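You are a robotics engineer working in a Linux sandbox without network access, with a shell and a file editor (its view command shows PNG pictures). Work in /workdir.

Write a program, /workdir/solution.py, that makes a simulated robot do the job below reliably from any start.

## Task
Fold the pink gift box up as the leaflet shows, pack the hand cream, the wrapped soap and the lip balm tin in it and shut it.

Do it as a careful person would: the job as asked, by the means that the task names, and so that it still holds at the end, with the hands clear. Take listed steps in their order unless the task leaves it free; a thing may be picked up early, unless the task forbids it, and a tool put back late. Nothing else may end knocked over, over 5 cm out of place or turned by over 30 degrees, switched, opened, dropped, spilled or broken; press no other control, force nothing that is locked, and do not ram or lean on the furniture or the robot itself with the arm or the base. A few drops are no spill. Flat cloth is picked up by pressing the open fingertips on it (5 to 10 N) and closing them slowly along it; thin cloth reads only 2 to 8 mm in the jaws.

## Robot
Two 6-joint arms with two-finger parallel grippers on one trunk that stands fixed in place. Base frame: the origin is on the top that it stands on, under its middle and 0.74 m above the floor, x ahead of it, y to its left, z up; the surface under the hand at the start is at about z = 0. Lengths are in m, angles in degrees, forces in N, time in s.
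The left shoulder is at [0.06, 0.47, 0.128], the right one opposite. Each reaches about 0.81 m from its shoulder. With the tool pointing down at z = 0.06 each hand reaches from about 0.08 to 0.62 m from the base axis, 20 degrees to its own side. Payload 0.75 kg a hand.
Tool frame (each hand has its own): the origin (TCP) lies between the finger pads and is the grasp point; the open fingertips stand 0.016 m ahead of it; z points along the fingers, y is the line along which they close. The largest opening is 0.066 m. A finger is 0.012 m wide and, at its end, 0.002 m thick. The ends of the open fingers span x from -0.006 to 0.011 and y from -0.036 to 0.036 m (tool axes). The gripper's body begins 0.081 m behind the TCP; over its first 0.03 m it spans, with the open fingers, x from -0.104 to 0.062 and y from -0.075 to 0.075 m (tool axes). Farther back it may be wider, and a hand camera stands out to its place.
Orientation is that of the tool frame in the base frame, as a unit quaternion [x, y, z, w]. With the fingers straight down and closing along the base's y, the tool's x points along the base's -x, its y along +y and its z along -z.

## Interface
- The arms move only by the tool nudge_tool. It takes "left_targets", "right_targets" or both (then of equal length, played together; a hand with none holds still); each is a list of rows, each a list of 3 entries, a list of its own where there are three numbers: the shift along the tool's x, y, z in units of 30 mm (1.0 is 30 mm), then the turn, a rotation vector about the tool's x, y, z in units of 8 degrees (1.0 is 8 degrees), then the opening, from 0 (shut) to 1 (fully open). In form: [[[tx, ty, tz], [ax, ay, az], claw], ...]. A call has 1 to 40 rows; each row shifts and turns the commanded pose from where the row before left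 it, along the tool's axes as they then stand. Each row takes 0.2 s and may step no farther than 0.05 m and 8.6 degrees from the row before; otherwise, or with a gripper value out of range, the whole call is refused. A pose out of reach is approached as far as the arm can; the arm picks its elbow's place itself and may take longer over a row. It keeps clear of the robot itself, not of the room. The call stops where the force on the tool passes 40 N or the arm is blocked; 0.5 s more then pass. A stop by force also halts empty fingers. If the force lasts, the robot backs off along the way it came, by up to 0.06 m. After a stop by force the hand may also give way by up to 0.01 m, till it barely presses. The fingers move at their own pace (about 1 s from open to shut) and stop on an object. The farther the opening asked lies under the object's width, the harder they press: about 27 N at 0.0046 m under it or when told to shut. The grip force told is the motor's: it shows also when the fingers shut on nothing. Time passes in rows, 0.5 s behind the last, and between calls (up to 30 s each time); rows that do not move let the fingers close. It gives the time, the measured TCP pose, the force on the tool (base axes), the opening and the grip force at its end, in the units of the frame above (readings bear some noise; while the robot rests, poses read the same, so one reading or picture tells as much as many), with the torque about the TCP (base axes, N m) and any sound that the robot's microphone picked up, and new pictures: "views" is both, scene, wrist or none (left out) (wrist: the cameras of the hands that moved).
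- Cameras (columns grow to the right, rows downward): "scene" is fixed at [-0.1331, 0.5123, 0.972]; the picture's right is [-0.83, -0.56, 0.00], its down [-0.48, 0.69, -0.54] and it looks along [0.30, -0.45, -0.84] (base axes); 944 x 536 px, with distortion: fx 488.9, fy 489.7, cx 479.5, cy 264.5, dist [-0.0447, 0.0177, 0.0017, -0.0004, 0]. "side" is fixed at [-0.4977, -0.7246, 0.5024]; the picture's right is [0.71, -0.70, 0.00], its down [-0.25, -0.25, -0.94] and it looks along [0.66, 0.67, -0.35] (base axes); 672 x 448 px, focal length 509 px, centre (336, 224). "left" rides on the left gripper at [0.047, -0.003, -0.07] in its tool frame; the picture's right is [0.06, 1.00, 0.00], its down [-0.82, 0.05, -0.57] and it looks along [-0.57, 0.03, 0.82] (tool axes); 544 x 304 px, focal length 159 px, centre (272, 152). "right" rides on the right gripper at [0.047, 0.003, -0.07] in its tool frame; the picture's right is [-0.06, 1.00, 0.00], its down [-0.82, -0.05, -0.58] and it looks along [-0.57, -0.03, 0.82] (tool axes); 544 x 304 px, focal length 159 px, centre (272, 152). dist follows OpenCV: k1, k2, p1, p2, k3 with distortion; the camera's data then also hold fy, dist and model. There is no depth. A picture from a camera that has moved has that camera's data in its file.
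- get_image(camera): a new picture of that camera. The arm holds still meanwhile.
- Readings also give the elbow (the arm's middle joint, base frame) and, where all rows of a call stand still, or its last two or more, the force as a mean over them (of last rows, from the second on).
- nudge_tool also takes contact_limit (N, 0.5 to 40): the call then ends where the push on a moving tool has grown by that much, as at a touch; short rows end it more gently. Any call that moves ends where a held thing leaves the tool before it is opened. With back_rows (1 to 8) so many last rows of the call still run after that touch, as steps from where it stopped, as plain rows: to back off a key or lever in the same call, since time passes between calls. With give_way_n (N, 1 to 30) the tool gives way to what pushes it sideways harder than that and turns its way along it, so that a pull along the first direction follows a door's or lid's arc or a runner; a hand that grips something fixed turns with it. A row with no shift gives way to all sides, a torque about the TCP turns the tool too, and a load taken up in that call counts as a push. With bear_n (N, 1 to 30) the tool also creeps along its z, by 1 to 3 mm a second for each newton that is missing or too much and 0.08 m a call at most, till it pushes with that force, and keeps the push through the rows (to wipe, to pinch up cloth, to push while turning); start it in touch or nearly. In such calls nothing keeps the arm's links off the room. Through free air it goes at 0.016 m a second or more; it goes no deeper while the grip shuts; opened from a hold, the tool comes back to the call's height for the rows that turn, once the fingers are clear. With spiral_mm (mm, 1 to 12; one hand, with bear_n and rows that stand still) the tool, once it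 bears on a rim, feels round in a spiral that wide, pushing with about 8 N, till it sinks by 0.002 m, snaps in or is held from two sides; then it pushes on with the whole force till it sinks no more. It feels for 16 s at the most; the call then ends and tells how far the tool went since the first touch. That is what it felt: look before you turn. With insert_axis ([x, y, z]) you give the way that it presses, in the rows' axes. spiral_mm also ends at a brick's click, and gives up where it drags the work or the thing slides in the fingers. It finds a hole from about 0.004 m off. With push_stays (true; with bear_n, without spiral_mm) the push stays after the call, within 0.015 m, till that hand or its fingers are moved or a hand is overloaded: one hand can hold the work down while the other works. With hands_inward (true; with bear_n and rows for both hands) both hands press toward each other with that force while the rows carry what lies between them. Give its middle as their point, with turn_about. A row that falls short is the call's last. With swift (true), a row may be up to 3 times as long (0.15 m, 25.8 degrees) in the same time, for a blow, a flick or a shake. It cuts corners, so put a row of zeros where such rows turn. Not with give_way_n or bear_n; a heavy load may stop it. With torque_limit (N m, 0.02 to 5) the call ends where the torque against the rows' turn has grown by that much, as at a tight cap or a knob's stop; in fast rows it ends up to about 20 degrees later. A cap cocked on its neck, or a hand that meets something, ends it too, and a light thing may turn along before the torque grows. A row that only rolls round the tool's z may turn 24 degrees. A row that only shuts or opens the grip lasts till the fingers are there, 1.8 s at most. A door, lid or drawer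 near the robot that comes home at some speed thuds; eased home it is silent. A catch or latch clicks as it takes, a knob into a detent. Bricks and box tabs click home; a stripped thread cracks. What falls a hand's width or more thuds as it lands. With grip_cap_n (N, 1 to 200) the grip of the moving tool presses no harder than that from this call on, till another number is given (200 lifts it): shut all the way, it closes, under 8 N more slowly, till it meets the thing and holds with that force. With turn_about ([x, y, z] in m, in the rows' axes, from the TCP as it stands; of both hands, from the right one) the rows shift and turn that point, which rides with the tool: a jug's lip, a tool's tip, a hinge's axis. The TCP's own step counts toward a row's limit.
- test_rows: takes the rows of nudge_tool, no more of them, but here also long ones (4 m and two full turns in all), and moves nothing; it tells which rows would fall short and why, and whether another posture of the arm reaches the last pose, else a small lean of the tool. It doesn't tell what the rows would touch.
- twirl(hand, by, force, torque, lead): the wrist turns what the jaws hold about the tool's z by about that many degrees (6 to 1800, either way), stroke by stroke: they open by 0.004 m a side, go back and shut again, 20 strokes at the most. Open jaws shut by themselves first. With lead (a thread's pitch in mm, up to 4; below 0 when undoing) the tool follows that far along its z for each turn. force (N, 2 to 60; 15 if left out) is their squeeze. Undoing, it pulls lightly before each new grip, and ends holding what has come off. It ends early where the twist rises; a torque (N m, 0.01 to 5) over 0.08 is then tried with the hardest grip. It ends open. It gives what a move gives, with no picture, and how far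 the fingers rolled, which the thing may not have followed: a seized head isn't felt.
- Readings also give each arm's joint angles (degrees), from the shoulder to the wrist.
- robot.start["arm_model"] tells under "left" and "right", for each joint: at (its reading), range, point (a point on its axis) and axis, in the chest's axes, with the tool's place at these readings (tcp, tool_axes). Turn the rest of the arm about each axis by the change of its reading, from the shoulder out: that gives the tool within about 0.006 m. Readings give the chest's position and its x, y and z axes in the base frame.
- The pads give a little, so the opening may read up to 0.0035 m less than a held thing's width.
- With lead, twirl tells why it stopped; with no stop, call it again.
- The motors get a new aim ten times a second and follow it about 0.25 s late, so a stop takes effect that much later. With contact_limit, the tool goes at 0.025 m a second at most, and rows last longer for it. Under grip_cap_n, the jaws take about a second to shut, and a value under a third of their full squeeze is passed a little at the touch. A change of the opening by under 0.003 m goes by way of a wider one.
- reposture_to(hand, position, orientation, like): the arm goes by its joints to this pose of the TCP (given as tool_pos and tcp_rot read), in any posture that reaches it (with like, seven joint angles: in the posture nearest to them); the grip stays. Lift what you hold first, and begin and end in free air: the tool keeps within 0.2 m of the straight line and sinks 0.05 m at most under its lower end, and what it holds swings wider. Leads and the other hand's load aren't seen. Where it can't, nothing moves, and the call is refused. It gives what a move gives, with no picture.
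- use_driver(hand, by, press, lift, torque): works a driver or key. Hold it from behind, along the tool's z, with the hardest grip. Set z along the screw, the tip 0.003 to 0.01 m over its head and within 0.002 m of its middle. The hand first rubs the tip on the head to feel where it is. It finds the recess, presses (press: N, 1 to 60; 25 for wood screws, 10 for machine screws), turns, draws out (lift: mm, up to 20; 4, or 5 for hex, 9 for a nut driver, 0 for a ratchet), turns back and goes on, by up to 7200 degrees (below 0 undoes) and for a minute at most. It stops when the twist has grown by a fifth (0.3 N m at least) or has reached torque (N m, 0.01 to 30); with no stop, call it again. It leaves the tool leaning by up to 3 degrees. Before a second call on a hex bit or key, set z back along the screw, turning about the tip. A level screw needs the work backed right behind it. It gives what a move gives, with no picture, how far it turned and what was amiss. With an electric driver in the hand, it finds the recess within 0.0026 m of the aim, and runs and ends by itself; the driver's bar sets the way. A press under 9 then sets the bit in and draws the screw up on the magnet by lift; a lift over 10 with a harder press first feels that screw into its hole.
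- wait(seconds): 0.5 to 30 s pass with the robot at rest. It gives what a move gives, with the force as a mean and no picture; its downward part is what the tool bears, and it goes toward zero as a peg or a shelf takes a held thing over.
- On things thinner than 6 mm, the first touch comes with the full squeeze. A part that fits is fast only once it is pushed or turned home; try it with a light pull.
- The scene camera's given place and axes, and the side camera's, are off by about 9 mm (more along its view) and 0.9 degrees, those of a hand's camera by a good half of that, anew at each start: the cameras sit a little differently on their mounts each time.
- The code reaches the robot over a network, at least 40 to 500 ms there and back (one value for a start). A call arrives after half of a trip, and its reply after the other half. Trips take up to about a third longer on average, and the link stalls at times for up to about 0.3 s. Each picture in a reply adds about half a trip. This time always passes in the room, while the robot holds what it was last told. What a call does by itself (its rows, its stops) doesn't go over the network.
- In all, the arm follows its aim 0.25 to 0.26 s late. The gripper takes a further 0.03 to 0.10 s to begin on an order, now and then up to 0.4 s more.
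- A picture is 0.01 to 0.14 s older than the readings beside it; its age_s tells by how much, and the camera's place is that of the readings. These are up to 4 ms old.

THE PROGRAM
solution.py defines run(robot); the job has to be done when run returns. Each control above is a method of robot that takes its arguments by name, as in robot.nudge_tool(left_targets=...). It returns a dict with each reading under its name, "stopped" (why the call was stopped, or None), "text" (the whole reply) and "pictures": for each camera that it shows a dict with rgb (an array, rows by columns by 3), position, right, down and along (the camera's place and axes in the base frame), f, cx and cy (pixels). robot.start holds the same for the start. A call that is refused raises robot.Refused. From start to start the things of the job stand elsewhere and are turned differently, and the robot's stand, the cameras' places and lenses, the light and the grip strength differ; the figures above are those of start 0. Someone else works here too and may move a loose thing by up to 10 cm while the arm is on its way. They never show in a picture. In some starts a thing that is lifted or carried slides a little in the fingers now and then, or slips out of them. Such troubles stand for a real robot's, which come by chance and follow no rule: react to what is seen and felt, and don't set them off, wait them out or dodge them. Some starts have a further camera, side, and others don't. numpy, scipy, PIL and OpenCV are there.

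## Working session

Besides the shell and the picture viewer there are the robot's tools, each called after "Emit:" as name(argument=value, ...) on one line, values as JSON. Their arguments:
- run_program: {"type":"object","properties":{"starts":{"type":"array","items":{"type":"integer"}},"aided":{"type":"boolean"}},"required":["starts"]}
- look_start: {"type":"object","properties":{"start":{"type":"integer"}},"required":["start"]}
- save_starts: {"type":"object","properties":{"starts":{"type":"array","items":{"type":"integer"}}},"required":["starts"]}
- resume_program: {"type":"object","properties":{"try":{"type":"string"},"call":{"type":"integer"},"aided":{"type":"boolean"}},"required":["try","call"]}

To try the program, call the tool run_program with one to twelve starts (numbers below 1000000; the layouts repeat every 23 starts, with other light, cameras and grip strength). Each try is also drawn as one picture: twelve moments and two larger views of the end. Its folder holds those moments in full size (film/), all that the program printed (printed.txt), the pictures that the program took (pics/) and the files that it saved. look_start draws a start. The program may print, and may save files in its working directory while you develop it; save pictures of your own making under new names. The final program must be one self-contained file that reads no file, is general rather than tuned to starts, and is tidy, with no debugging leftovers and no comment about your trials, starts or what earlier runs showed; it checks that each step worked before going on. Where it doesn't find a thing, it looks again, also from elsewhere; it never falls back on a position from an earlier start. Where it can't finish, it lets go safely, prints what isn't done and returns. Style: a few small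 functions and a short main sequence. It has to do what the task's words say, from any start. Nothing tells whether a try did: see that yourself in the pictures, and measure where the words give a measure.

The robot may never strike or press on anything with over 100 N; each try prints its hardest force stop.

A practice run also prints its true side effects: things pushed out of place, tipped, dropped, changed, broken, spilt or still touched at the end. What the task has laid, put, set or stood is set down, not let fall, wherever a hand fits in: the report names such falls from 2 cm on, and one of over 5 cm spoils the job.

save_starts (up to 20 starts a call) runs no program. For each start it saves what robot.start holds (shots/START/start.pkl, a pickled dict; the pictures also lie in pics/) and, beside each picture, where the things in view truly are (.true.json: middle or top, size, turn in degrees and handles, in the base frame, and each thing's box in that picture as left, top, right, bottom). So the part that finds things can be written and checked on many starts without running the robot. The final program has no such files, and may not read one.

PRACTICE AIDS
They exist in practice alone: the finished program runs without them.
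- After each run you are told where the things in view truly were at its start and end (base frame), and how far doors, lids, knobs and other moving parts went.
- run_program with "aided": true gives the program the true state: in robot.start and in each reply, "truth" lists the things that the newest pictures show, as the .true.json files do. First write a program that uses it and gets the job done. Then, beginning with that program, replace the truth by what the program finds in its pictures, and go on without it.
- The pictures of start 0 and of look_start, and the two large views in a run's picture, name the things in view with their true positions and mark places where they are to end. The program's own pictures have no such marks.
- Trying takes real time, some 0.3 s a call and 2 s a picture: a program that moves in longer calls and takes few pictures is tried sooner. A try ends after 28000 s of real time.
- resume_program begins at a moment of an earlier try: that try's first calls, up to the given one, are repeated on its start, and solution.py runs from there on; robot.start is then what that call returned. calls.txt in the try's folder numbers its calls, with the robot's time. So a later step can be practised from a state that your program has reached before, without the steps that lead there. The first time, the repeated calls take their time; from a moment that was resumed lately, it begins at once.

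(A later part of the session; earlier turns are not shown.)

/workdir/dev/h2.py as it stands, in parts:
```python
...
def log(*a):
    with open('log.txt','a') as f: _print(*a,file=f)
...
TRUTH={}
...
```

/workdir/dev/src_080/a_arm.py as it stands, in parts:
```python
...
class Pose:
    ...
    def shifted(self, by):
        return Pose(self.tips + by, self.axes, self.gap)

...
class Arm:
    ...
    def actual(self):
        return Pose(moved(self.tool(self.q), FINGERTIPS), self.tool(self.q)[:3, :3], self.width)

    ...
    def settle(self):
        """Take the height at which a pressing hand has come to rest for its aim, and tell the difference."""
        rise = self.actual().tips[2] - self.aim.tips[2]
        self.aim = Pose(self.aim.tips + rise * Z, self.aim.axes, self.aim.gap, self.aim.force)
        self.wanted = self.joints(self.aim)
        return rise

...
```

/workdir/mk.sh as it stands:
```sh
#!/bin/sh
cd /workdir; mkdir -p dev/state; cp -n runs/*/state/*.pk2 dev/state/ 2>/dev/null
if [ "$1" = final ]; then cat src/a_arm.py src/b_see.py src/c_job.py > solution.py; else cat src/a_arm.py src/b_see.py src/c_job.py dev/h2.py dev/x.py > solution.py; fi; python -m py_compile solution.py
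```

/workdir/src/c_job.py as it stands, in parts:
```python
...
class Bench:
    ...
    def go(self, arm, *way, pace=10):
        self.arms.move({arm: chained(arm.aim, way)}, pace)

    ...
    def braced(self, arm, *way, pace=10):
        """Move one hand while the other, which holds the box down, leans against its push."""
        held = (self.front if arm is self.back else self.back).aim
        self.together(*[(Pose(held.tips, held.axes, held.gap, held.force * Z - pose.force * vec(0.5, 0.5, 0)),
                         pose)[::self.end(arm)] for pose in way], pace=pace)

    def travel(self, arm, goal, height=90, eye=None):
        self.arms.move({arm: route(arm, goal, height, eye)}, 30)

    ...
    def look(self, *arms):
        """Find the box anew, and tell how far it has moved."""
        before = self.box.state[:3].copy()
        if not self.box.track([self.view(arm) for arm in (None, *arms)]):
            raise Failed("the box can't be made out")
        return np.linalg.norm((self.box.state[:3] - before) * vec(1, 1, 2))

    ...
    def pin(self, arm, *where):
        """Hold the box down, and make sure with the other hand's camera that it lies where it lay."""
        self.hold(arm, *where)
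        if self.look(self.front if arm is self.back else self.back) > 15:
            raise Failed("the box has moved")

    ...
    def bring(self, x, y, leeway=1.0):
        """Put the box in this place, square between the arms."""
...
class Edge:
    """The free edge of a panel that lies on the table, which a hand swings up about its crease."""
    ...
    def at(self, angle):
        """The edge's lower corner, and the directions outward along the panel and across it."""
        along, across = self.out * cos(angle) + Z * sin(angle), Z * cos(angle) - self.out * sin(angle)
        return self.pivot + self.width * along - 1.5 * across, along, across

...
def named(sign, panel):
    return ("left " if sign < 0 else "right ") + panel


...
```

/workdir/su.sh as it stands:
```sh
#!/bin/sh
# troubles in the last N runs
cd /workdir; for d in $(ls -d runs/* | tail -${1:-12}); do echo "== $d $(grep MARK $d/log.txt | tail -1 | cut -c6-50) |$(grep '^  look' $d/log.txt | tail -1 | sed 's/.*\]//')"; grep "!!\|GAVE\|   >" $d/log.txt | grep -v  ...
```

Emit:
run_program(starts=[46,49,58,65,70,71,73,84], aided=true)

```text
start 46: the program ran to its end; ended at 175 s after 86 calls; force stops 0; side effects: none; picture: runs/085_start46/film.png
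truly, at the start (base frame, m): pink gift box middle [0.185, -0.021, 0.002], turned -166.0 degrees; hand cream middle [0.198, 0.279, 0.019], turned -104.0 degrees; pink gift box inside top [0.185, -0.023, 0.003], turned -166.0 degrees; wrapped soap middle [0.127, 0.296, 0.019], turned -104.0 degrees; lip balm tin middle [0.053, 0.314, 0.019], turned -104.0 degrees; pink gift box lid flap middle [0.26, -0.334, 0.002], turned to 0.0 degrees (shut 90.0, open 0.0); gift goods board middle [0.125, 0.297, 0.005], turned -104.0 degrees; pink gift box left lid wing middle [0.331, -0.215, 0.002], turned to 0.0 degrees (shut 90.0, open 0.0); pink gift box lid middle [0.236, -0.234, 0.002], turned to 0.0 degrees (shut 90.0, open 0.0); pink gift box right lid wing middle [0.143, -0.26, 0.002], turned to 0.0 degrees (shut 90.0, open 0.0); pink gift box inner wall middle [0.145, 0.144, 0.002], turned to -0.0 degrees (shut 90.0, open 0.0); pink gift box left front ear middle [0.263, 0.114, 0.002], turned to -0.0 degrees (shut 90.0, open 0.0); pink gift box wall top middle [0.152, 0.116, 0.002], turned to -0.0 degrees (shut 90.0, open 0.0); pink gift box front wall middle [0.159, 0.088, 0.002], turned to -0.0 degrees (shut 90.0, open 0.0); pink gift box left back ear middle [0.315, -0.105, 0.002], turned to 0.0 degrees (shut 90.0, open 0.0); gift box leaflet middle [0.449, 0.044, 0.133], turned -92.0 degrees
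truly, at the end (base frame, m): pink gift box middle [0.2, -0.048, 0.002], turned 180.0 degrees; hand cream middle [0.198, 0.279, 0.019], turned -104.0 degrees; pink gift box inside top [0.2, -0.05, 0.003], turned 180.0 degrees; wrapped soap middle [0.127, 0.296, 0.019], turned -104.0 degrees; lip balm tin middle [0.053, 0.314, 0.019], turned -104.0 degrees; pink gift box right front ear middle [0.103, 0.058, 0.029], turned to -40.3 degrees (shut 90.0, open 0.0); pink gift box wall top middle [0.201, 0.093, 0.002], turned to 0.5 degrees (shut 90.0, open 0.0); pink gift box front wall middle [0.201, 0.064, 0.002], turned to 0.0 degrees (shut 90.0, open 0.0); pink gift box lid middle [0.198, -0.268, 0.002], turned to -0.1 degrees (shut 90.0, open 0.0); pink gift box inner wall middle [0.202, 0.121, 0.002], turned to -0.0 degrees (shut 90.0, open 0.0); pink gift box left front ear middle [0.293, 0.061, 0.027], turned to -20.3 degrees (shut 90.0, open 0.0); pink gift box right lid wing middle [0.101, -0.27, 0.002], turned to 0.6 degrees (shut 90.0, open 0.0); pink gift box lid flap middle [0.197, -0.37, 0.002], turned to 0.4 degrees (shut 90.0, open 0.0); pink gift box right side middle [0.121, -0.048, 0.027], turned to 94.7 degrees (shut 90.0, open 0.0); pink gift box left lid wing middle [0.295, -0.272, 0.002], turned to 0.2 degrees (shut 90.0, open 0.0); pink gift box right back ear middle [0.101, -0.153, 0.028], turned to -40.3 degrees (shut 90.0, open 0.0)
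truly, parts that move: pink gift box lid flap turns from 90 (shut) to 0 (open) degrees: 0 at the start, 0 to 0.4 on the way, 0.4 at the end; pink gift box left lid wing turns from 90 (shut) to 0 (open) degrees: 0 at the start, 0 to 0.3 on the way, 0.2 at the end; pink gift box lid turns from 90 (shut) to 0 (open) degrees: 0 at the start, -0.3 to 0 on the way, -0.1 at the end; pink gift box right lid wing turns from 90 (shut) to 0 (open) degrees: 0 at the start, 0 to 0.6 on the way, 0.6 at the end; pink gift box inner wall turns from 90 (shut) to 0 (open) degrees: -0 at the start, -0 to -0 on the way, -0 at the end; pink gift box left front ear turns from 90 (shut) to 0 (open) degrees: -0 at the start, -42 to -0 on the way, -20.3 at the end; pink gift box wall top turns from 90 (shut) to 0 (open) degrees: -0 at the start, -0 to 0.6 on the way, 0.5 at the end; pink gift box front wall turns from 90 (shut) to 0 (open) degrees: -0 at the start, -0 to -0 on the way, 0 at the end

start 49: the program ran to its end; ended at 201 s after 95 calls; force stops 0; side effects: none; picture: runs/085_start49/film.png
truly, at the start (base frame, m): pink gift box middle [0.22, -0.022, 0.002], turned 173.0 degrees; hand cream middle [0.258, 0.283, 0.019], turned -84.0 degrees; pink gift box inside top [0.22, -0.023, 0.003], turned 173.0 degrees; wrapped soap middle [0.185, 0.276, 0.019], turned -84.0 degrees; lip balm tin middle [0.11, 0.268, 0.019], turned -84.0 degrees; pink gift box left side middle [0.326, -0.035, 0.002], turned to -0.0 degrees (shut 90.0, open 0.0); pink gift box left front ear middle [0.34, 0.077, 0.002], turned to -0.0 degrees (shut 90.0, open 0.0); pink gift box front wall middle [0.234, 0.09, 0.002], turned to -0.0 degrees (shut 90.0, open 0.0); pink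 gift box wall top middle [0.237, 0.118, 0.002], turned to -0.0 degrees (shut 90.0, open 0.0); pink gift box inner wall middle [0.241, 0.147, 0.002], turned to -0.0 degrees (shut 90.0, open 0.0); gift box leaflet middle [0.521, 0.051, 0.133], turned -76.0 degrees; pink gift box left back ear middle [0.312, -0.146, 0.002], turned to 0.0 degrees (shut 90.0, open 0.0); pink gift box back wall middle [0.206, -0.133, 0.002], turned to -0.0 degrees (shut 90.0, open 0.0); pink gift box right side middle [0.113, -0.008, 0.002], turned to -0.0 degrees (shut 90.0, open 0.0); pink gift box right front ear middle [0.128, 0.103, 0.002], turned to -0.0 degrees (shut 90.0, open 0.0); pink gift box right back ear middle [0.1, -0.119, 0.002], turned to 0.0 degrees (shut 90.0, open 0.0)
truly, at the end (base frame, m): pink gift box middle [0.2, -0.051, 0.002], turned 180.0 degrees; hand cream middle [0.258, 0.283, 0.019], turned -84.0 degrees; pink gift box inside top [0.2, -0.052, 0.003], turned 180.0 degrees; wrapped soap middle [0.185, 0.276, 0.019], turned -84.0 degrees; lip balm tin middle [0.11, 0.268, 0.019], turned -84.0 degrees; pink gift box right front ear middle [0.102, 0.055, 0.029], turned to -41.1 degrees (shut 90.0, open 0.0); pink gift box lid middle [0.198, -0.27, 0.002], turned to -0.2 degrees (shut 90.0, open 0.0); pink gift box wall top middle [0.2, 0.09, 0.002], turned to 0.4 degrees (shut 90.0, open 0.0); pink gift box front wall middle [0.2, 0.062, 0.002], turned to -0.0 degrees (shut 90.0, open 0.0); pink gift box inner wall middle [0.201, 0.119, 0.002], turned to -0.0 degrees (shut 90.0, open 0.0); pink gift box left front ear middle [0.29, 0.06, 0.027], turned to -14.8 degrees (shut 90.0, open 0.0); pink gift box right lid wing middle [0.101, -0.273, 0.002],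 turned to 0.3 degrees (shut 90.0, open 0.0); pink gift box lid flap middle [0.198, -0.372, 0.002], turned to 0.3 degrees (shut 90.0, open 0.0); pink gift box right side middle [0.12, -0.05, 0.027], turned to 94.9 degrees (shut 90.0, open 0.0); pink gift box left lid wing middle [0.295, -0.274, 0.002], turned to 0.3 degrees (shut 90.0, open 0.0); pink gift box right back ear middle [0.101, -0.155, 0.029], turned to -41.1 degrees (shut 90.0, open 0.0)
truly, parts that move: pink gift box left side turns from 90 (shut) to 0 (open) degrees: -0 at the start, -0 to 147.9 on the way, 87.6 at the end; pink gift box left front ear turns from 90 (shut) to 0 (open) degrees: -0 at the start, -32.5 to 0.1 on the way, -14.8 at the end; pink gift box front wall turns from 90 (shut) to 0 (open) degrees: -0 at the start, -0 to -0 on the way, -0 at the end; pink gift box wall top turns from 90 (shut) to 0 (open) degrees: -0 at the start, -0 to 0.4 on the way, 0.4 at the end; pink gift box inner wall turns from 90 (shut) to 0 (open) degrees: -0 at the start, -0 to -0 on the way, -0 at the end; pink gift box left back ear turns from 90 (shut) to 0 (open) degrees: 0 at the start, -32.4 to 0 on the way, -14.8 at the end; pink gift box back wall turns from 90 (shut) to 0 (open) degrees: -0 at the start, -0.1 to 0.2 on the way, 0.2 at the end; pink gift box right side turns from 90 (shut) to 0 (open) degrees: -0 at the start, -0 to 159.3 on the way, 94.9 at the end

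start 58: the program ran to its end; ended at 205 s after 96 calls; force stops 0; side effects: none; picture: runs/085_start58/film.png
truly, at the start (base frame, m): pink gift box middle [0.192, 0.053, 0.002], turned -29.0 degrees; hand cream middle [0.092, -0.276, 0.019], turned 79.0 degrees; pink gift box inside top [0.193, 0.055, 0.003], turned -29.0 degrees; wrapped soap middle [0.164, -0.29, 0.019], turned 79.0 degrees; lip balm tin middle [0.239, -0.304, 0.019], turned 79.0 degrees; gift goods board middle [0.166, -0.29, 0.005], turned 79.0 degrees; pink gift box lid flap middle [0.347, 0.335, 0.002], turned to 0.0 degrees (shut 90.0, open 0.0); pink gift box lid middle [0.298, 0.245, 0.002], turned to -0.0 degrees (shut 90.0, open 0.0); pink gift box left lid wing middle [0.215, 0.295, 0.002], turned to 0.0 degrees (shut 90.0, open 0.0); pink gift box right lid wing middle [0.384, 0.202, 0.002], turned to 0.0 degrees (shut 90.0, open 0.0); pink gift box right front ear middle [0.232, -0.097, 0.002], turned to -0.0 degrees (shut 90.0, open 0.0); pink gift box inner wall middle [0.111, -0.096, 0.002], turned to -0.0 degrees (shut 90.0, open 0.0); pink gift box wall top middle [0.124, -0.071, 0.002], turned to -0.0 degrees (shut 90.0, open 0.0); pink gift box front wall middle [0.138, -0.045, 0.002], turned to -0.0 degrees (shut 90.0, open 0.0); pink gift box back wall middle [0.246, 0.152, 0.002], turned to -0.0 degrees (shut 90.0, open 0.0); pink gift box left back ear middle [0.152, 0.203, 0.002], turned to 0.0 degrees (shut 90.0, open 0.0)
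truly, at the end (base frame, m): pink gift box middle [0.192, 0.052, 0.002], turned 0.0 degrees; hand cream middle [0.092, -0.276, 0.019], turned 79.0 degrees; pink gift box inside top [0.192, 0.053, 0.003], turned 0.0 degrees; wrapped soap middle [0.164, -0.29, 0.019], turned 79.0 degrees; lip balm tin middle [0.239, -0.304, 0.019], turned 79.0 degrees; pink gift box left front ear middle [0.094, -0.055, 0.028], turned to -39.8 degrees (shut 90.0, open 0.0); pink gift box wall top middle [0.193, -0.09, 0.002], turned to 0.3 degrees (shut 90.0, open 0.0); pink gift box lid middle [0.191, 0.271, 0.002], turned to -0.2 degrees (shut 90.0, open 0.0); pink gift box front wall middle [0.193, -0.061, 0.002], turned to -0.0 degrees (shut 90.0, open 0.0); pink gift box inner wall middle [0.193, -0.118, 0.002], turned to -0.0 degrees (shut 90.0, open 0.0); pink gift box right front ear middle [0.285, -0.059, 0.027], turned to -20.8 degrees (shut 90.0, open 0.0); pink gift box left lid wing middle [0.094, 0.274, 0.002], turned to 0.2 degrees (shut 90.0, open 0.0); pink gift box lid flap middle [0.191, 0.373, 0.002], turned to 0.3 degrees (shut 90.0, open 0.0); pink gift box left side middle [0.113, 0.051, 0.027], turned to 94.5 degrees (shut 90.0, open 0.0); pink gift box right lid wing middle [0.288, 0.275, 0.002], turned to 0.2 degrees (shut 90.0, open 0.0); pink gift box left back ear middle [0.094, 0.156, 0.028], turned to -39.8 degrees (shut 90.0, open 0.0)
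truly, parts that move: pink gift box lid flap turns from 90 (shut) to 0 (open) degrees: 0 at the start, 0 to 0.4 on the way, 0.3 at the end; pink gift box lid turns from 90 (shut) to 0 (open) degrees: -0 at the start, -0.2 to -0 on the way, -0.2 at the end; pink gift box left lid wing turns from 90 (shut) to 0 (open) degrees: 0 at the start, 0 to 0.2 on the way, 0.2 at the end; pink gift box right lid wing turns from 90 (shut) to 0 (open) degrees: 0 at the start, 0 to 0.2 on the way, 0.2 at the end; pink gift box right front ear turns from 90 (shut) to 0 (open) degrees: -0 at the start, -43.1 to -0 on the way, -20.8 at the end; pink gift box inner wall turns from 90 (shut) to 0 (open) degrees: -0 at the start, -0 to -0 on the way, -0 at the end; pink gift box wall top turns from 90 (shut) to 0 (open) degrees: -0 at the start, -0 to 0.4 on the way, 0.3 at the end; pink gift box front wall turns from 90 (shut) to 0 (open) degrees: -0 at the start, -0 to 0.1 on the way, -0 at the end

start 65: the program ran to its end; ended at 279 s after 118 calls; force stops 0; side effects: none; picture: runs/085_start65/film.png
truly, at the start (base frame, m): pink gift box middle [0.234, -0.102, 0.002], turned 178.0 degrees; hand cream middle [0.241, 0.304, 0.019], turned -83.0 degrees; pink gift box inside top [0.234, -0.104, 0.003], turned 178.0 degrees; wrapped soap middle [0.169, 0.295, 0.019], turned -83.0 degrees; lip balm tin middle [0.094, 0.286, 0.019], turned -83.0 degrees; pink gift box left lid wing middle [0.324, -0.328, 0.002], turned to 0.0 degrees (shut 90.0, open 0.0); pink gift box lid flap middle [0.225, -0.424, 0.002], turned to 0.0 degrees (shut 90.0, open 0.0); pink gift box lid middle [0.228, -0.321, 0.002], turned to 0.0 degrees (shut 90.0, open 0.0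); pink gift box left back ear middle [0.338, -0.217, 0.002], turned to 0.0 degrees (shut 90.0, open 0.0); gift goods board middle [0.167, 0.295, 0.005], turned -83.0 degrees; pink gift box right lid wing middle [0.131, -0.322, 0.002], turned to 0.0 degrees (shut 90.0, open 0.0); pink gift box back wall middle [0.231, -0.214, 0.002], turned to -0.0 degrees (shut 90.0, open 0.0); gift box leaflet middle [0.493, -0.079, 0.133], turned -78.0 degrees; pink gift box left side middle [0.342, -0.105, 0.002], turned to -0.0 degrees (shut 90.0, open 0.0); pink gift box right back ear middle [0.124, -0.211, 0.002], turned to 0.0 degrees (shut 90.0, open 0.0); pink gift box inner wall middle [0.24, 0.067, 0.002], turned to -0.0 degrees (shut 90.0, open 0.0)
truly, at the end (base frame, m): pink gift box middle [0.197, -0.046, 0.002], turned 180.0 degrees; hand cream middle [0.241, 0.304, 0.019], turned -83.0 degrees; pink gift box inside top [0.197, -0.048, 0.003], turned 180.0 degrees; wrapped soap middle [0.169, 0.295, 0.019], turned -83.0 degrees; lip balm tin middle [0.094, 0.286, 0.019], turned -83.0 degrees; pink gift box right front ear middle [0.1, 0.06, 0.028], turned to -37.3 degrees (shut 90.0, open 0.0); pink gift box lid middle [0.196, -0.266, 0.002], turned to -0.2 degrees (shut 90.0, open 0.0); pink gift box wall top middle [0.198, 0.095, 0.002], turned to 0.2 degrees (shut 90.0, open 0.0); pink gift box front wall middle [0.198, 0.066, 0.002], turned to -0.0 degrees (shut 90.0, open 0.0); pink gift box inner wall middle [0.198, 0.123, 0.002], turned to -0.0 degrees (shut 90.0, open 0.0); pink gift box left front ear middle [0.288, 0.065, 0.027], turned to -14.4 degrees (shut 90.0, open 0.0); pink gift box lid flap middle [0.196, -0.368, 0.002], turned to 0.0 degrees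 (shut 90.0, open 0.0); pink gift box right lid wing middle [0.099, -0.269, 0.002], turned to 0.2 degrees (shut 90.0, open 0.0); pink gift box left lid wing middle [0.293, -0.27, 0.002], turned to 0.2 degrees (shut 90.0, open 0.0); pink gift box right side middle [0.117, -0.046, 0.027], turned to 93.8 degrees (shut 90.0, open 0.0); pink gift box right back ear middle [0.1, -0.152, 0.028], turned to -37.3 degrees (shut 90.0, open 0.0)
truly, parts that move: pink gift box left lid wing turns from 90 (shut) to 0 (open) degrees: 0 at the start, 0 to 0.2 on the way, 0.2 at the end; pink gift box lid flap turns from 90 (shut) to 0 (open) degrees: 0 at the start, 0 to 0 on the way, 0 at the end; pink gift box lid turns from 90 (shut) to 0 (open) degrees: 0 at the start, -0.2 to 0 on the way, -0.2 at the end; pink gift box left back ear turns from 90 (shut) to 0 (open) degrees: 0 at the start, -31.2 to 0.2 on the way, -14.3 at the end; pink gift box right lid wing turns from 90 (shut) to 0 (open) degrees: 0 at the start, 0 to 0.2 on the way, 0.2 at the end; pink gift box back wall turns from 90 (shut) to 0 (open) degrees: -0 at the start, -0 to 0.2 on the way, 0.2 at the end; pink gift box left side turns from 90 (shut) to 0 (open) degrees: -0 at the start, -0 to 147.6 on the way, 87.5 at the end; pink gift box right back ear turns from 90 (shut) to 0 (open) degrees: 0 at the start, -67.9 to 0.1 on the way, -37.3 at the end
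Trying to fold up the near side: the right side doesn't stand up

start 70: the program ran to its end; ended at 207 s after 86 calls; force stops 0; side effects: none; picture: runs/085_start70/film.png
truly, at the start (base frame, m): pink gift box middle [0.185, -0.102, 0.002], turned 170.0 degrees; hand cream middle [0.218, 0.258, 0.019], turned -99.0 degrees; pink gift box inside top [0.185, -0.104, 0.003], turned 170.0 degrees; wrapped soap middle [0.146, 0.27, 0.019], turned -99.0 degrees; lip balm tin middle [0.071, 0.282, 0.019], turned -99.0 degrees; pink gift box left lid wing middle [0.243, -0.338, 0.002], turned to 0.0 degrees (shut 90.0, open 0.0); pink gift box left back ear middle [0.272, -0.231, 0.002], turned to 0.0 degrees (shut 90.0, open 0.0); pink gift box lid flap middle [0.131, -0.42, 0.002], turned to 0.0 degrees (shut 90.0, open 0.0); gift goods board middle [0.144, 0.27, 0.005], turned -99.0 degrees; pink gift box lid middle [0.149, -0.319, 0.002], turned to 0.0 degrees (shut 90.0, open 0.0); pink gift box back wall middle [0.167, -0.213, 0.002], turned to -0.0 degrees (shut 90.0, open 0.0); pink gift box left side middle [0.291, -0.12, 0.002], turned to -0.0 degrees (shut 90.0, open 0.0); pink gift box inner wall middle [0.214, 0.065, 0.002], turned to -0.0 degrees (shut 90.0, open 0.0); pink gift box right lid wing middle [0.053, -0.306, 0.002], turned to 0.0 degrees (shut 90.0, open 0.0); pink gift box wall top middle [0.209, 0.037, 0.002], turned to -0.0 degrees (shut 90.0, open 0.0)
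truly, at the end (base frame, m): pink gift box middle [0.204, -0.052, 0.002], turned 179.0 degrees; hand cream middle [0.218, 0.258, 0.019], turned -99.0 degrees; pink gift box inside top [0.204, -0.054, 0.003], turned 179.0 degrees; wrapped soap middle [0.146, 0.27, 0.019], turned -99.0 degrees; lip balm tin middle [0.071, 0.282, 0.019], turned -99.0 degrees; pink gift box right front ear middle [0.107, 0.054, 0.029], turned to -40.9 degrees (shut 90.0, open 0.0); pink gift box lid middle [0.201, -0.272, 0.002], turned to -0.2 degrees (shut 90.0, open 0.0); pink gift box wall top middle [0.205, 0.089, 0.002], turned to 0.3 degrees (shut 90.0, open 0.0); pink gift box front wall middle [0.205, 0.06, 0.002], turned to -0.0 degrees (shut 90.0, open 0.0); pink gift box inner wall middle [0.206, 0.117, 0.002], turned to -0.0 degrees (shut 90.0, open 0.0); pink gift box left front ear middle [0.297, 0.058, 0.027], turned to -19.4 degrees (shut 90.0, open 0.0); pink gift box lid flap middle [0.2, -0.374, 0.002], turned to 0.1 degrees (shut 90.0, open 0.0); pink gift box right lid wing middle [0.105, -0.274, 0.002], turned to 0.2 degrees (shut 90.0, open 0.0); pink gift box right side middle [0.125, -0.051, 0.027], turned to 94.9 degrees (shut 90.0, open 0.0); pink gift box left lid wing middle [0.298, -0.276, 0.002], turned to 0.2 degrees (shut 90.0, open 0.0); pink gift box right back ear middle [0.105, -0.156, 0.029], turned to -40.9 degrees (shut 90.0, open 0.0)
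truly, parts that move: pink gift box left lid wing turns from 90 (shut) to 0 (open) degrees: 0 at the start, 0 to 0.2 on the way, 0.2 at the end; pink gift box left back ear turns from 90 (shut) to 0 (open) degrees: 0 at the start, -40.5 to 0.1 on the way, -19.4 at the end; pink gift box lid flap turns from 90 (shut) to 0 (open) degrees: 0 at the start, 0 to 0.1 on the way, 0.1 at the end; pink gift box lid turns from 90 (shut) to 0 (open) degrees: 0 at the start, -0.2 to 0 on the way, -0.2 at the end; pink gift box back wall turns from 90 (shut) to 0 (open) degrees: -0 at the start, -0 to 0.2 on the way, 0.2 at the end; pink gift box left side turns from 90 (shut) to 0 (open) degrees: -0 at the start, -0 to 149.8 on the way, 88.7 at the end; pink gift box inner wall turns from 90 (shut) to 0 (open) degrees: -0 at the start, -0 to -0 on the way, -0 at the end; pink gift box right lid wing turns from 90 (shut) to 0 (open) degrees: 0 at the start, 0 to 0.2 on the way, 0.2 at the end

start 71: the program ran to its end; ended at 179 s after 86 calls; force stops 0; side effects: none; picture: runs/085_start71/film.png
truly, at the start (base frame, m): pink gift box middle [0.166, -0.035, 0.002], turned -179.0 degrees; hand cream middle [0.228, 0.295, 0.019], turned -75.0 degrees; pink gift box inside top [0.166, -0.036, 0.003], turned -179.0 degrees; wrapped soap middle [0.158, 0.275, 0.019], turned -75.0 degrees; lip balm tin middle [0.085, 0.255, 0.019], turned -75.0 degrees; pink gift box lid flap middle [0.173, -0.356, 0.002], turned to 0.0 degrees (shut 90.0, open 0.0); pink gift box left lid wing middle [0.268, -0.255, 0.002], turned to 0.0 degrees (shut 90.0, open 0.0); gift goods board middle [0.156, 0.275, 0.005], turned -75.0 degrees; pink gift box lid middle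 [0.171, -0.254, 0.002], turned to 0.0 degrees (shut 90.0, open 0.0); pink gift box left back ear middle [0.275, -0.144, 0.002], turned to 0.0 degrees (shut 90.0, open 0.0); pink gift box inner wall middle [0.162, 0.135, 0.002], turned to -0.0 degrees (shut 90.0, open 0.0); pink gift box right lid wing middle [0.074, -0.259, 0.002], turned to 0.0 degrees (shut 90.0, open 0.0); pink gift box left front ear middle [0.27, 0.08, 0.002], turned to -0.0 degrees (shut 90.0, open 0.0); pink gift box wall top middle [0.163, 0.107, 0.002], turned to -0.0 degrees (shut 90.0, open 0.0); pink gift box back wall middle [0.168, -0.147, 0.002], turned to -0.0 degrees (shut 90.0, open 0.0)
truly, at the end (base frame, m): pink gift box middle [0.198, -0.049, 0.002], turned 179.0 degrees; hand cream middle [0.228, 0.295, 0.019], turned -75.0 degrees; pink gift box inside top [0.198, -0.051, 0.003], turned 179.0 degrees; wrapped soap middle [0.158, 0.275, 0.019], turned -75.0 degrees; lip balm tin middle [0.085, 0.255, 0.019], turned -75.0 degrees; pink gift box right front ear middle [0.101, 0.058, 0.028], turned to -38.4 degrees (shut 90.0, open 0.0); pink gift box lid middle [0.195, -0.268, 0.002], turned to -0.2 degrees (shut 90.0, open 0.0); pink gift box wall top middle [0.199, 0.092, 0.002], turned to 0.2 degrees (shut 90.0, open 0.0); pink gift box front wall middle [0.199, 0.063, 0.002], turned to -0.0 degrees (shut 90.0, open 0.0); pink gift box inner wall middle [0.199, 0.121, 0.002], turned to 0.0 degrees (shut 90.0, open 0.0); pink gift box left front ear middle [0.292, 0.061, 0.027], turned to -22.2 degrees (shut 90.0, open 0.0); pink gift box lid flap middle [0.194, -0.37, 0.002], turned to 0.0 degrees (shut 90.0, open 0.0); pink gift box right lid wing middle [0.098, -0.27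, 0.002], turned to 0.2 degrees (shut 90.0, open 0.0); pink gift box right side middle [0.118, -0.048, 0.027], turned to 94.1 degrees (shut 90.0, open 0.0); pink gift box left lid wing middle [0.292, -0.272, 0.002], turned to 0.1 degrees (shut 90.0, open 0.0); pink gift box right back ear middle [0.099, -0.153, 0.028], turned to -38.4 degrees (shut 90.0, open 0.0)
truly, parts that move: pink gift box lid flap turns from 90 (shut) to 0 (open) degrees: 0 at the start, 0 to 0 on the way, 0 at the end; pink gift box left lid wing turns from 90 (shut) to 0 (open) degrees: 0 at the start, 0 to 0.2 on the way, 0.1 at the end; pink gift box lid turns from 90 (shut) to 0 (open) degrees: 0 at the start, -0.2 to 0 on the way, -0.2 at the end; pink gift box left back ear turns from 90 (shut) to 0 (open) degrees: 0 at the start, -45.8 to 0.1 on the way, -22.2 at the end; pink gift box inner wall turns from 90 (shut) to 0 (open) degrees: -0 at the start, -0 to -0 on the way, 0 at the end; pink gift box right lid wing turns from 90 (shut) to 0 (open) degrees: 0 at the start, 0 to 0.2 on the way, 0.2 at the end; pink gift box left front ear turns from 90 (shut) to 0 (open) degrees: -0 at the start, -45.9 to -0 on the way, -22.2 at the end; pink gift box wall top turns from 90 (shut) to 0 (open) degrees: -0 at the start, -0 to 0.3 on the way, 0.2 at the end

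start 73: the program ran to its end; ended at 358 s after 159 calls; force stops 0; side effects: none; picture: runs/085_start73/film.png
truly, at the start (base frame, m): pink gift box middle [0.199, -0.032, 0.002], turned -156.0 degrees; hand cream middle [0.24, 0.263, 0.019], turned -111.0 degrees; pink gift box inside top [0.199, -0.033, 0.003], turned -156.0 degrees; wrapped soap middle [0.172, 0.289, 0.019], turned -111.0 degrees; lip balm tin middle [0.101, 0.316, 0.019], turned -111.0 degrees; pink gift box lid flap middle [0.328, -0.326, 0.002], turned to 0.0 degrees (shut 90.0, open 0.0); pink gift box lid middle [0.287, -0.232, 0.002], turned to 0.0 degrees (shut 90.0, open 0.0); pink gift box left lid wing middle [0.377, -0.196, 0.002], turned to 0.0 degrees (shut 90.0, open 0.0); pink gift box right lid wing middle [0.2, -0.274, 0.002], turned to 0.0 degrees (shut 90.0, open 0.0); gift goods board middle [0.17, 0.29, 0.005], turned -111.0 degrees; gift box leaflet middle [0.491, -0.083, 0.133], turned -78.0 degrees; pink gift box back wall middle [0.244, -0.134, 0.002], turned to -0.0 degrees (shut 90.0, open 0.0); pink gift box left back ear middle [0.342, -0.091, 0.002], turned to 0.0 degrees (shut 90.0, open 0.0); pink gift box right back ear middle [0.146, -0.177, 0.002], turned to 0.0 degrees (shut 90.0, open 0.0); pink gift box left front ear middle [0.251, 0.114, 0.002], turned to -0.0 degrees (shut 90.0, open 0.0)
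truly, at the end (base frame, m): pink gift box middle [0.197, -0.049, 0.002], turned -179.0 degrees; hand cream middle [0.24, 0.263, 0.019], turned -111.0 degrees; pink gift box inside top [0.197, -0.05, 0.003], turned -179.0 degrees; wrapped soap middle [0.172, 0.289, 0.019], turned -111.0 degrees; lip balm tin middle [0.101, 0.316, 0.019], turned -111.0 degrees; pink gift box right front ear middle [0.099, 0.058, 0.028], turned to -33.3 degrees (shut 90.0, open 0.0); pink gift box lid middle [0.199, -0.268, 0.002], turned to -0.2 degrees (shut 90.0, open 0.0); pink gift box wall top middle [0.195, 0.092, 0.002], turned to 0.3 degrees (shut 90.0, open 0.0); pink gift box front wall middle [0.195, 0.064, 0.002], turned to -0.0 degrees (shut 90.0, open 0.0); pink gift box inner wall middle [0.195, 0.121, 0.002], turned to -0.0 degrees (shut 90.0, open 0.0); pink gift box left front ear middle [0.287, 0.063, 0.027], turned to -18.4 degrees (shut 90.0, open 0.0); pink gift box lid flap middle [0.2, -0.37, 0.002], turned to 0.0 degrees (shut 90.0, open 0.0); pink gift box right lid wing middle [0.102, -0.272, 0.002], turned to 0.2 degrees (shut 90.0, open 0.0); pink gift box right side middle [0.116, -0.05, 0.027], turned to 92.6 degrees (shut 90.0, open 0.0); pink gift box left lid wing middle [0.296, -0.27, 0.002], turned to 0.1 degrees (shut 90.0, open 0.0); pink gift box right back ear middle [0.102, -0.157, 0.028], turned to -33.3 degrees (shut 90.0, open 0.0)
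truly, parts that move: pink gift box lid flap turns from 90 (shut) to 0 (open) degrees: 0 at the start, 0 to 0.1 on the way, 0 at the end; pink gift box lid turns from 90 (shut) to 0 (open) degrees: 0 at the start, -0.2 to 0 on the way, -0.2 at the end; pink gift box left lid wing turns from 90 (shut) to 0 (open) degrees: 0 at the start, 0 to 0.2 on the way, 0.1 at the end; pink gift box right lid wing turns from 90 (shut) to 0 (open) degrees: 0 at the start, 0 to 0.3 on the way, 0.2 at the end; pink gift box back wall turns from 90 (shut) to 0 (open) degrees: -0 at the start, -0 to 0.2 on the way, 0.2 at the end; pink gift box left back ear turns from 90 (shut) to 0 (open) degrees: 0 at the start, -38.9 to 0.1 on the way, -18.4 at the end; pink gift box right back ear turns from 90 (shut) to 0 (open) degrees: 0 at the start, -61.8 to 0.1 on the way, -33.3 at the end; pink gift box left front ear turns from 90 (shut) to 0 (open) degrees: -0 at the start, -39 to 0.1 on the way, -18.4 at the end
Trying to fold up the far side: the left side doesn't stand up
Trying to fold up the near side: the right side doesn't stand up

start 84: the program ran to its end; ended at 184 s after 86 calls; force stops 0; side effects: none; picture: runs/085_start84/film.png
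truly, at the start (base frame, m): pink gift box middle [0.195, -0.005, 0.002], turned 179.0 degrees; hand cream middle [0.201, 0.315, 0.019], turned -70.0 degrees; pink gift box inside top [0.195, -0.007, 0.003], turned 179.0 degrees; wrapped soap middle [0.133, 0.29, 0.019], turned -70.0 degrees; lip balm tin middle [0.061, 0.265, 0.019], turned -70.0 degrees; pink gift box lid flap middle [0.186, -0.326, 0.002], turned to 0.0 degrees (shut 90.0, open 0.0); pink gift box left lid wing middle [0.286, -0.23, 0.002], turned to 0.0 degrees (shut 90.0, open 0.0); gift goods board middle [0.131, 0.29, 0.005], turned -70.0 degrees; pink gift box lid middle [0.189, -0.224, 0.002], turned to 0.0 degrees (shut 90.0, open 0.0); gift box leaflet middle [0.477, -0.098, 0.133], turned -92.0 degrees; pink gift box inner wall middle [0.199, 0.165, 0.002], turned to -0.0 degrees (shut 90.0, open 0.0); pink gift box left back ear middle [0.299, -0.119, 0.002], turned to 0.0 degrees (shut 90.0, open 0.0); pink gift box wall top middle [0.198, 0.136, 0.002], turned to -0.0 degrees (shut 90.0, open 0.0); pink gift box left front ear middle [0.305, 0.105, 0.002], turned to -0.0 degrees (shut 90.0, open 0.0); pink gift box right lid wing middle [0.092, -0.225, 0.002], turned to 0.0 degrees (shut 90.0, open 0.0)
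truly, at the end (base frame, m): pink gift box middle [0.198, -0.05, 0.002], turned 180.0 degrees; hand cream middle [0.201, 0.315, 0.019], turned -70.0 degrees; pink gift box inside top [0.198, -0.052, 0.003], turned 180.0 degrees; wrapped soap middle [0.133, 0.29, 0.019], turned -70.0 degrees; lip balm tin middle [0.061, 0.265, 0.019], turned -70.0 degrees; pink gift box right front ear middle [0.101, 0.056, 0.028], turned to -39.4 degrees (shut 90.0, open 0.0); pink gift box lid middle [0.197, -0.27, 0.002], turned to -0.2 degrees (shut 90.0, open 0.0); pink gift box wall top middle [0.199, 0.091, 0.002], turned to 0.4 degrees (shut 90.0, open 0.0); pink gift box front wall middle [0.199, 0.062, 0.002], turned to -0.0 degrees (shut 90.0, open 0.0); pink gift box inner wall middle [0.199, 0.119, 0.002], turned to -0.0 degrees (shut 90.0, open 0.0); pink gift box left front ear middle [0.29, 0.06, 0.027], turned to -18.1 degrees (shut 90.0, open 0.0); pink gift box right lid wing middle [0.1, -0.273, 0.002], turned to 0.3 degrees (shut 90.0, open 0.0); pink gift box lid flap middle [0.197, -0.372, 0.002], turned to 0.1 degrees (shut 90.0, open 0.0); pink gift box right side middle [0.119, -0.05, 0.027], turned to 94.4 degrees (shut 90.0, open 0.0); pink gift box left lid wing middle [0.294, -0.273, 0.002], turned to 0.3 degrees (shut 90.0, open 0.0); pink gift box right back ear middle [0.1, -0.155, 0.028], turned to -39.4 degrees (shut 90.0, open 0.0)
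truly, parts that move: pink gift box lid flap turns from 90 (shut) to 0 (open) degrees: 0 at the start, 0 to 0.1 on the way, 0.1 at the end; pink gift box left lid wing turns from 90 (shut) to 0 (open) degrees: 0 at the start, 0 to 0.4 on the way, 0.3 at the end; pink gift box lid turns from 90 (shut) to 0 (open) degrees: 0 at the start, -0.2 to 0 on the way, -0.2 at the end; pink gift box inner wall turns from 90 (shut) to 0 (open) degrees: -0 at the start, -0 to -0 on the way, -0 at the end; pink gift box left back ear turns from 90 (shut) to 0 (open) degrees: 0 at the start, -37.7 to 0.1 on the way, -18.1 at the end; pink gift box wall top turns from 90 (shut) to 0 (open) degrees: -0 at the start, -0 to 0.4 on the way, 0.4 at the end; pink gift box left front ear turns from 90 (shut) to 0 (open) degrees: -0 at the start, -37.7 to 0.1 on the way, -18.1 at the end; pink gift box right lid wing turns from 90 (shut) to 0 (open) degrees: 0 at the start, 0 to 0.3 on the way, 0.3 at the end
```

```bash
cd /workdir; python dev/prystat.py 085 "near side,far side" | tr -s ' '; ./su.sh 8
```

```text
near side
085:46 1.0 2.9 22.0 [-0.1 0 0.3] [15 4 0] [-2.4 0.5 0.5] [10 -1 3] 47 -0.5
085:58 -1.0 1.7 19.0 [0.1 0.3 0.6] [16 5 -1] [-3.2 0.8 0.9] [ 1 1 -2] 29 4.6
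085:65 1.0 1.3 19.0 [-1.8 1.3 0.6] [15 3 -1] [-2.2 1.3 0.1] [11 0 2] 45 0.6
085:70 1.0 1.7 20.0 [0.3 3.1 0.3] [17 7 -1] [-1 2.7 0.3] [11 2 3] 46 -4.2
085:73 1.0 0.9 19.0 [0.2 0.9 0.4] [17 3 -1] [-4.1 1.2 0 ] [ 9 -1 3] 50 -1.9
085:84 1.0 2.2 22.0 [-0.3 1.8 0.2] [16 4 -1] [-2.5 2.1 0.2] [11 0 1] 47 0.5
085:49 1.0 2.2 16.0 [ 2.2 -0 0.4] [18 5 -2] [-14.9 1.8 0.1] [ 0 0 -1] 16 -1.3
085:65 1.0 1.8 22.0 [-1.1 1.7 0 ] [16 3 -1] [-14.2 5 -4.2] [ 0 0 -2] 0 -0.4
085:71 1.0 1.0 14.0 [-0.9 0.2 0.9] [16 6 -1] [-14.4 2.2 0 ] [ 0 0 -1] 16 0.7
085:73 1.0 0.8 22.0 [-1.1 2.4 0.6] [16 5 -1] [-14.7 4.1 -3.3] [ 0 -1 -2] 3 -0.8
far side
085:46 -1.0 2.1 19.0 [-0.4 4 0.6] [15 5 -2] [-2.2 4 0.3] [13 -1 5] 46 -0.1
085:49 -1.0 1.1 15.0 [-0.7 4.8 0.5] [16 5 -1] [-3.7 4.5 0.7] [14 -1 5] 48 -1.0
085:58 1.0 2.7 21.0 [0.1 3.5 0.1] [18 4 -2] [-3.6 3 1.3] [15 -3 6] 48 5.1
085:73 -1.0 2.1 20.0 [0.6 4.9 0.4] [16 5 0] [-5.9 4.3 -0.7] [11 0 4] 53 -0.3
085:84 -1.0 2.2 14.0 [0 4.5 0.3] [15 6 0] [-3.4 4.1 1.1] [14 -2 5] 49 1.2
085:65 -1.0 3.9 20.0 [-0 3.8 0.1] [18 3 -1] [-20.3 1.3 -9.7] [ 2 -3 -1] 4 0.7
085:70 -1.0 2.1 18.0 [0.5 3.5 0.1] [15 4 -2] [-18.9 0.6 -8.1] [ 2 -2 -1] 9 -4.2
085:71 -1.0 3.3 20.0 [-0.1 4.2 0.2] [16 5 -1] [-17.2 0.5 -4.4] [ 1 -2 0] 15 0.6
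085:73 -1.0 2.2 14.0 [-1.2 4.4 0.2] [15 4 -2] [-20.2 1.7 -10.1] [ 2 -2 -1] 4 -0.9
far side 4 slips of 9
near side 4 slips of 10
near wing 0 slips of 0
far wing 0 slips of 0
== runs/085_start46 fold up the near side call 86 t 174.6 real 23 | RS 95/95 RBE -0/-40
== runs/085_start49 fold up the near side call 95 t 199.6 real 25 | RS 94/95 RFE 2/-41
== runs/085_start58 fold up the near side call 96 t 204.0 real 26 | LS 94/94
== runs/085_start65 fold up the near side call 118 t 277.4 real 3 | RS 94/94
!! Trying to fold up the near side: the right side doesn't stand up
== runs/085_start70 fold up the near side call 86 t 205.1 real 26 | RS 94/95 RFE 1/-41
== runs/085_start71 fold up the near side call 86 t 178.3 real 23 | RS 94/94
== runs/085_start73 fold up the near side call 159 t 356.7 real 4 | RS 93/93
!! Trying to fold up the far side: the left side doesn't stand up
!! Trying to fold up the near side: the right side doesn't stand up
== runs/085_start84 fold up the near side call 86 t 183.4 real 23 | RS 94/94 RBE -0/-39
```

```bash
cd /workdir && cat > dev/x.py <<'EOF'
LAST=0; STATE='123.0_0.1823.pk2'
def trial(b,push=15,y=64,pace=4,lean=0.07,side=0.21,yaw=0.09,last=-2,top=10,lf=200,dz=0):
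    s=Edge(b,b.back,named(b.inward,'side'),y,51); bench, arm, out, sideways, z = b, s.arm, s.out, abs(s.out[0]) * Y, 1
    def pose(angle, lift=0, push=0, off=1, above=0):
        corner, along, across = s.at(angle)
        return bench.pose(corner + off * out + (z + above) * Z, lean * out - Z - side * sideways, out + yaw * sideways, 0, lift * across - push * along)
    if arm.aim.tips[2]>100: bench.travel(arm, pose(0, off=10, above=20), 80)
    bench.go(arm, pose(0, off=10, above=20),pose(0, off=9, above=6), pose(0, -5, off=9), pace=5)
    z += arm.settle()
    bench.braced(arm,pose(0, -9, 4, 9), pose(0, -9, 4), *[pose(0, l, push) for l in range(-9,last+1)],pace=3)
    bench.braced(arm,*[pose(angle, lf / s.width * min(1, angle / 15), push) for angle in (0,top)],pace=pace)
    e=np.linalg.norm(arm.actual().tips-arm.aim.tips); a=TRUTH['right side']['now']
    bench.braced(arm, pose(top), pose(top, off=17))
    return '%.0f:%.0f>%.1f'%(e,a,TRUTH['right side']['now'])
def EXTRA(b):
    b.bring(200,-55); b.pin(b.front,-45*b.inward,42,24)
    for rep in range(2):
      for kw in ({},dict(push=8),dict(pace=1.5),dict(lean=0.02),dict(yaw=0.2),dict(y=70),dict(side=0.15),dict(side=0.3),dict(yaw=0)):
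        try: log('TRIAL',kw,trial(b,**kw),trial(b,**kw))
        except Failed as f: log('TRIAL',kw,f)
      b.go(b.back,b.back.aim.shifted(70*Z)); b.look(b.back)
EOF
./mk.sh
```

```text
(no output)
```

Emit:
resume_program(try="080_start65", call=57, aided=true)

```text
start 65: the program ran to its end; ended at 544 s after 170 calls; force stops 0; side effects: gift is still touched; picture: runs/086_start65/film.png
truly, at the start (base frame, m): pink gift box middle [0.234, -0.102, 0.002], turned 178.0 degrees; hand cream middle [0.241, 0.304, 0.019], turned -83.0 degrees; pink gift box inside top [0.234, -0.104, 0.003], turned 178.0 degrees; wrapped soap middle [0.169, 0.295, 0.019], turned -83.0 degrees; lip balm tin middle [0.094, 0.286, 0.019], turned -83.0 degrees; pink gift box left lid wing middle [0.324, -0.328, 0.002], turned to 0.0 degrees (shut 90.0, open 0.0); pink gift box lid flap middle [0.225, -0.424, 0.002], turned to 0.0 degrees (shut 90.0, open 0.0); pink gift box lid middle [0.228, -0.321, 0.002], turned to 0.0 degrees (shut 90.0, open 0.0); pink gift box left back ear middle [0.338, -0.217, 0.002], turned to 0.0 degrees (shut 90.0, open 0.0); gift goods board middle [0.167, 0.295, 0.005], turned -83.0 degrees; pink gift box right lid wing middle [0.131, -0.322, 0.002], turned to 0.0 degrees (shut 90.0, open 0.0); pink gift box back wall middle [0.231, -0.214, 0.002], turned to -0.0 degrees (shut 90.0, open 0.0); gift box leaflet middle [0.493, -0.079, 0.133], turned -78.0 degrees; pink gift box left side middle [0.342, -0.105, 0.002], turned to -0.0 degrees (shut 90.0, open 0.0); pink gift box right back ear middle [0.124, -0.211, 0.002], turned to 0.0 degrees (shut 90.0, open 0.0); pink gift box inner wall middle [0.24, 0.067, 0.002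], turned to -0.0 degrees (shut 90.0, open 0.0)
truly, at the end (base frame, m): pink gift box middle [0.196, -0.044, 0.002], turned -180.0 degrees; hand cream middle [0.241, 0.304, 0.019], turned -83.0 degrees; pink gift box inside top [0.196, -0.046, 0.003], turned -180.0 degrees; wrapped soap middle [0.169, 0.295, 0.019], turned -83.0 degrees; lip balm tin middle [0.094, 0.286, 0.019], turned -83.0 degrees; pink gift box left side middle [0.279, -0.044, 0.027], turned to 87.4 degrees (shut 90.0, open 0.0); pink gift box back wall middle [0.197, -0.157, 0.002], turned to 0.2 degrees (shut 90.0, open 0.0); pink gift box left back ear middle [0.287, -0.154, 0.027], turned to -14.7 degrees (shut 90.0, open 0.0); pink gift box right back ear middle [0.09, -0.157, 0.002], turned to 0.1 degrees (shut 90.0, open 0.0); pink gift box right side middle [0.089, -0.045, 0.002], turned to 0.4 degrees (shut 90.0, open 0.0); pink gift box front wall middle [0.195, 0.068, 0.002], turned to -0.0 degrees (shut 90.0, open 0.0); pink gift box left front ear middle [0.285, 0.068, 0.027], turned to -14.7 degrees (shut 90.0, open 0.0); pink gift box wall top middle [0.195, 0.097, 0.002], turned to 0.2 degrees (shut 90.0, open 0.0); pink gift box lid middle [0.198, -0.264, 0.002], turned to -0.2 degrees (shut 90.0, open 0.0); pink gift box right lid wing middle [0.101, -0.268, 0.002], turned to 0.2 degrees (shut 90.0, open 0.0); pink gift box left lid wing middle [0.295, -0.266, 0.002], turned to 0.2 degrees (shut 90.0, open 0.0)
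truly, parts that move: pink gift box left lid wing turns from 90 (shut) to 0 (open) degrees: 0 at the start, 0 to 0.3 on the way, 0.2 at the end; pink gift box lid flap turns from 90 (shut) to 0 (open) degrees: 0 at the start, 0 to 0 on the way, 0 at the end; pink gift box lid turns from 90 (shut) to 0 (open) degrees: 0 at the start, -0.2 to 0 on the way, -0.2 at the end; pink gift box left back ear turns from 90 (shut) to 0 (open) degrees: 0 at the start, -15.1 to 0 on the way, -14.7 at the end; pink gift box right lid wing turns from 90 (shut) to 0 (open) degrees: 0 at the start, 0 to 0.3 on the way, 0.2 at the end; pink gift box back wall turns from 90 (shut) to 0 (open) degrees: -0 at the start, -0 to 0.2 on the way, 0.2 at the end; pink gift box left side turns from 90 (shut) to 0 (open) degrees: -0 at the start, -0 to 87.9 on the way, 87.4 at the end; pink gift box right back ear turns from 90 (shut) to 0 (open) degrees: 0 at the start, 0 to 0.1 on the way, 0.1 at the end
```

```bash
cd /workdir; grep "TRIAL\|  look\|   >" runs/$(ls runs | tail -1)/log.txt | cut -c1-150
```

```text
  look 63 2 err [ 0.1 -3.1 -0.2] 
  look 72 2 err [ 0.4 -2.8 -0.5] 
  look 76 1 err [ 0.2 -3.2 -0.5] 
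TRIAL {} 3:7>0.6 3:7>0.7
TRIAL {'push': 8} 2:9>0.4 3:7>0.8
TRIAL {'pace': 1.5} 2:9>0.4 3:8>0.3
TRIAL {'lean': 0.02} 1:9>0.3 2:8>0.4
TRIAL {'yaw': 0.2} 3:7>0.6 2:8>0.4
TRIAL {'y': 70} 4:6>0.5 4:6>1.0
TRIAL {'side': 0.15} 2:8>0.7 3:8>0.7
TRIAL {'side': 0.3} 3:7>0.8 3:8>0.9
TRIAL {'yaw': 0} 3:7>0.2 3:6>0.8
  look 152 1 err [ 2.9 -2.5 -0.1] 
TRIAL {} 1:9>0.3 3:7>0.6
TRIAL {'push': 8} 4:6>1.1 3:7>0.2
TRIAL {'pace': 1.5} 3:6>0.7 3:8>0.7
TRIAL {'lean': 0.02} 2:8>0.7 4:7>0.6
TRIAL {'yaw': 0.2} 3:7>0.8 2:8>0.4
TRIAL {'y': 70} 3:7>0.9 3:7>0.1
TRIAL {'side': 0.15} 3:7>0.6 3:7>0.7
TRIAL {'side': 0.3} 3:7>0.2 3:8>0.5
TRIAL {'yaw': 0} 2:8>0.4 2:8>0.4
  look 227 1 err [ 2.5 -4.2  0.3] 
```

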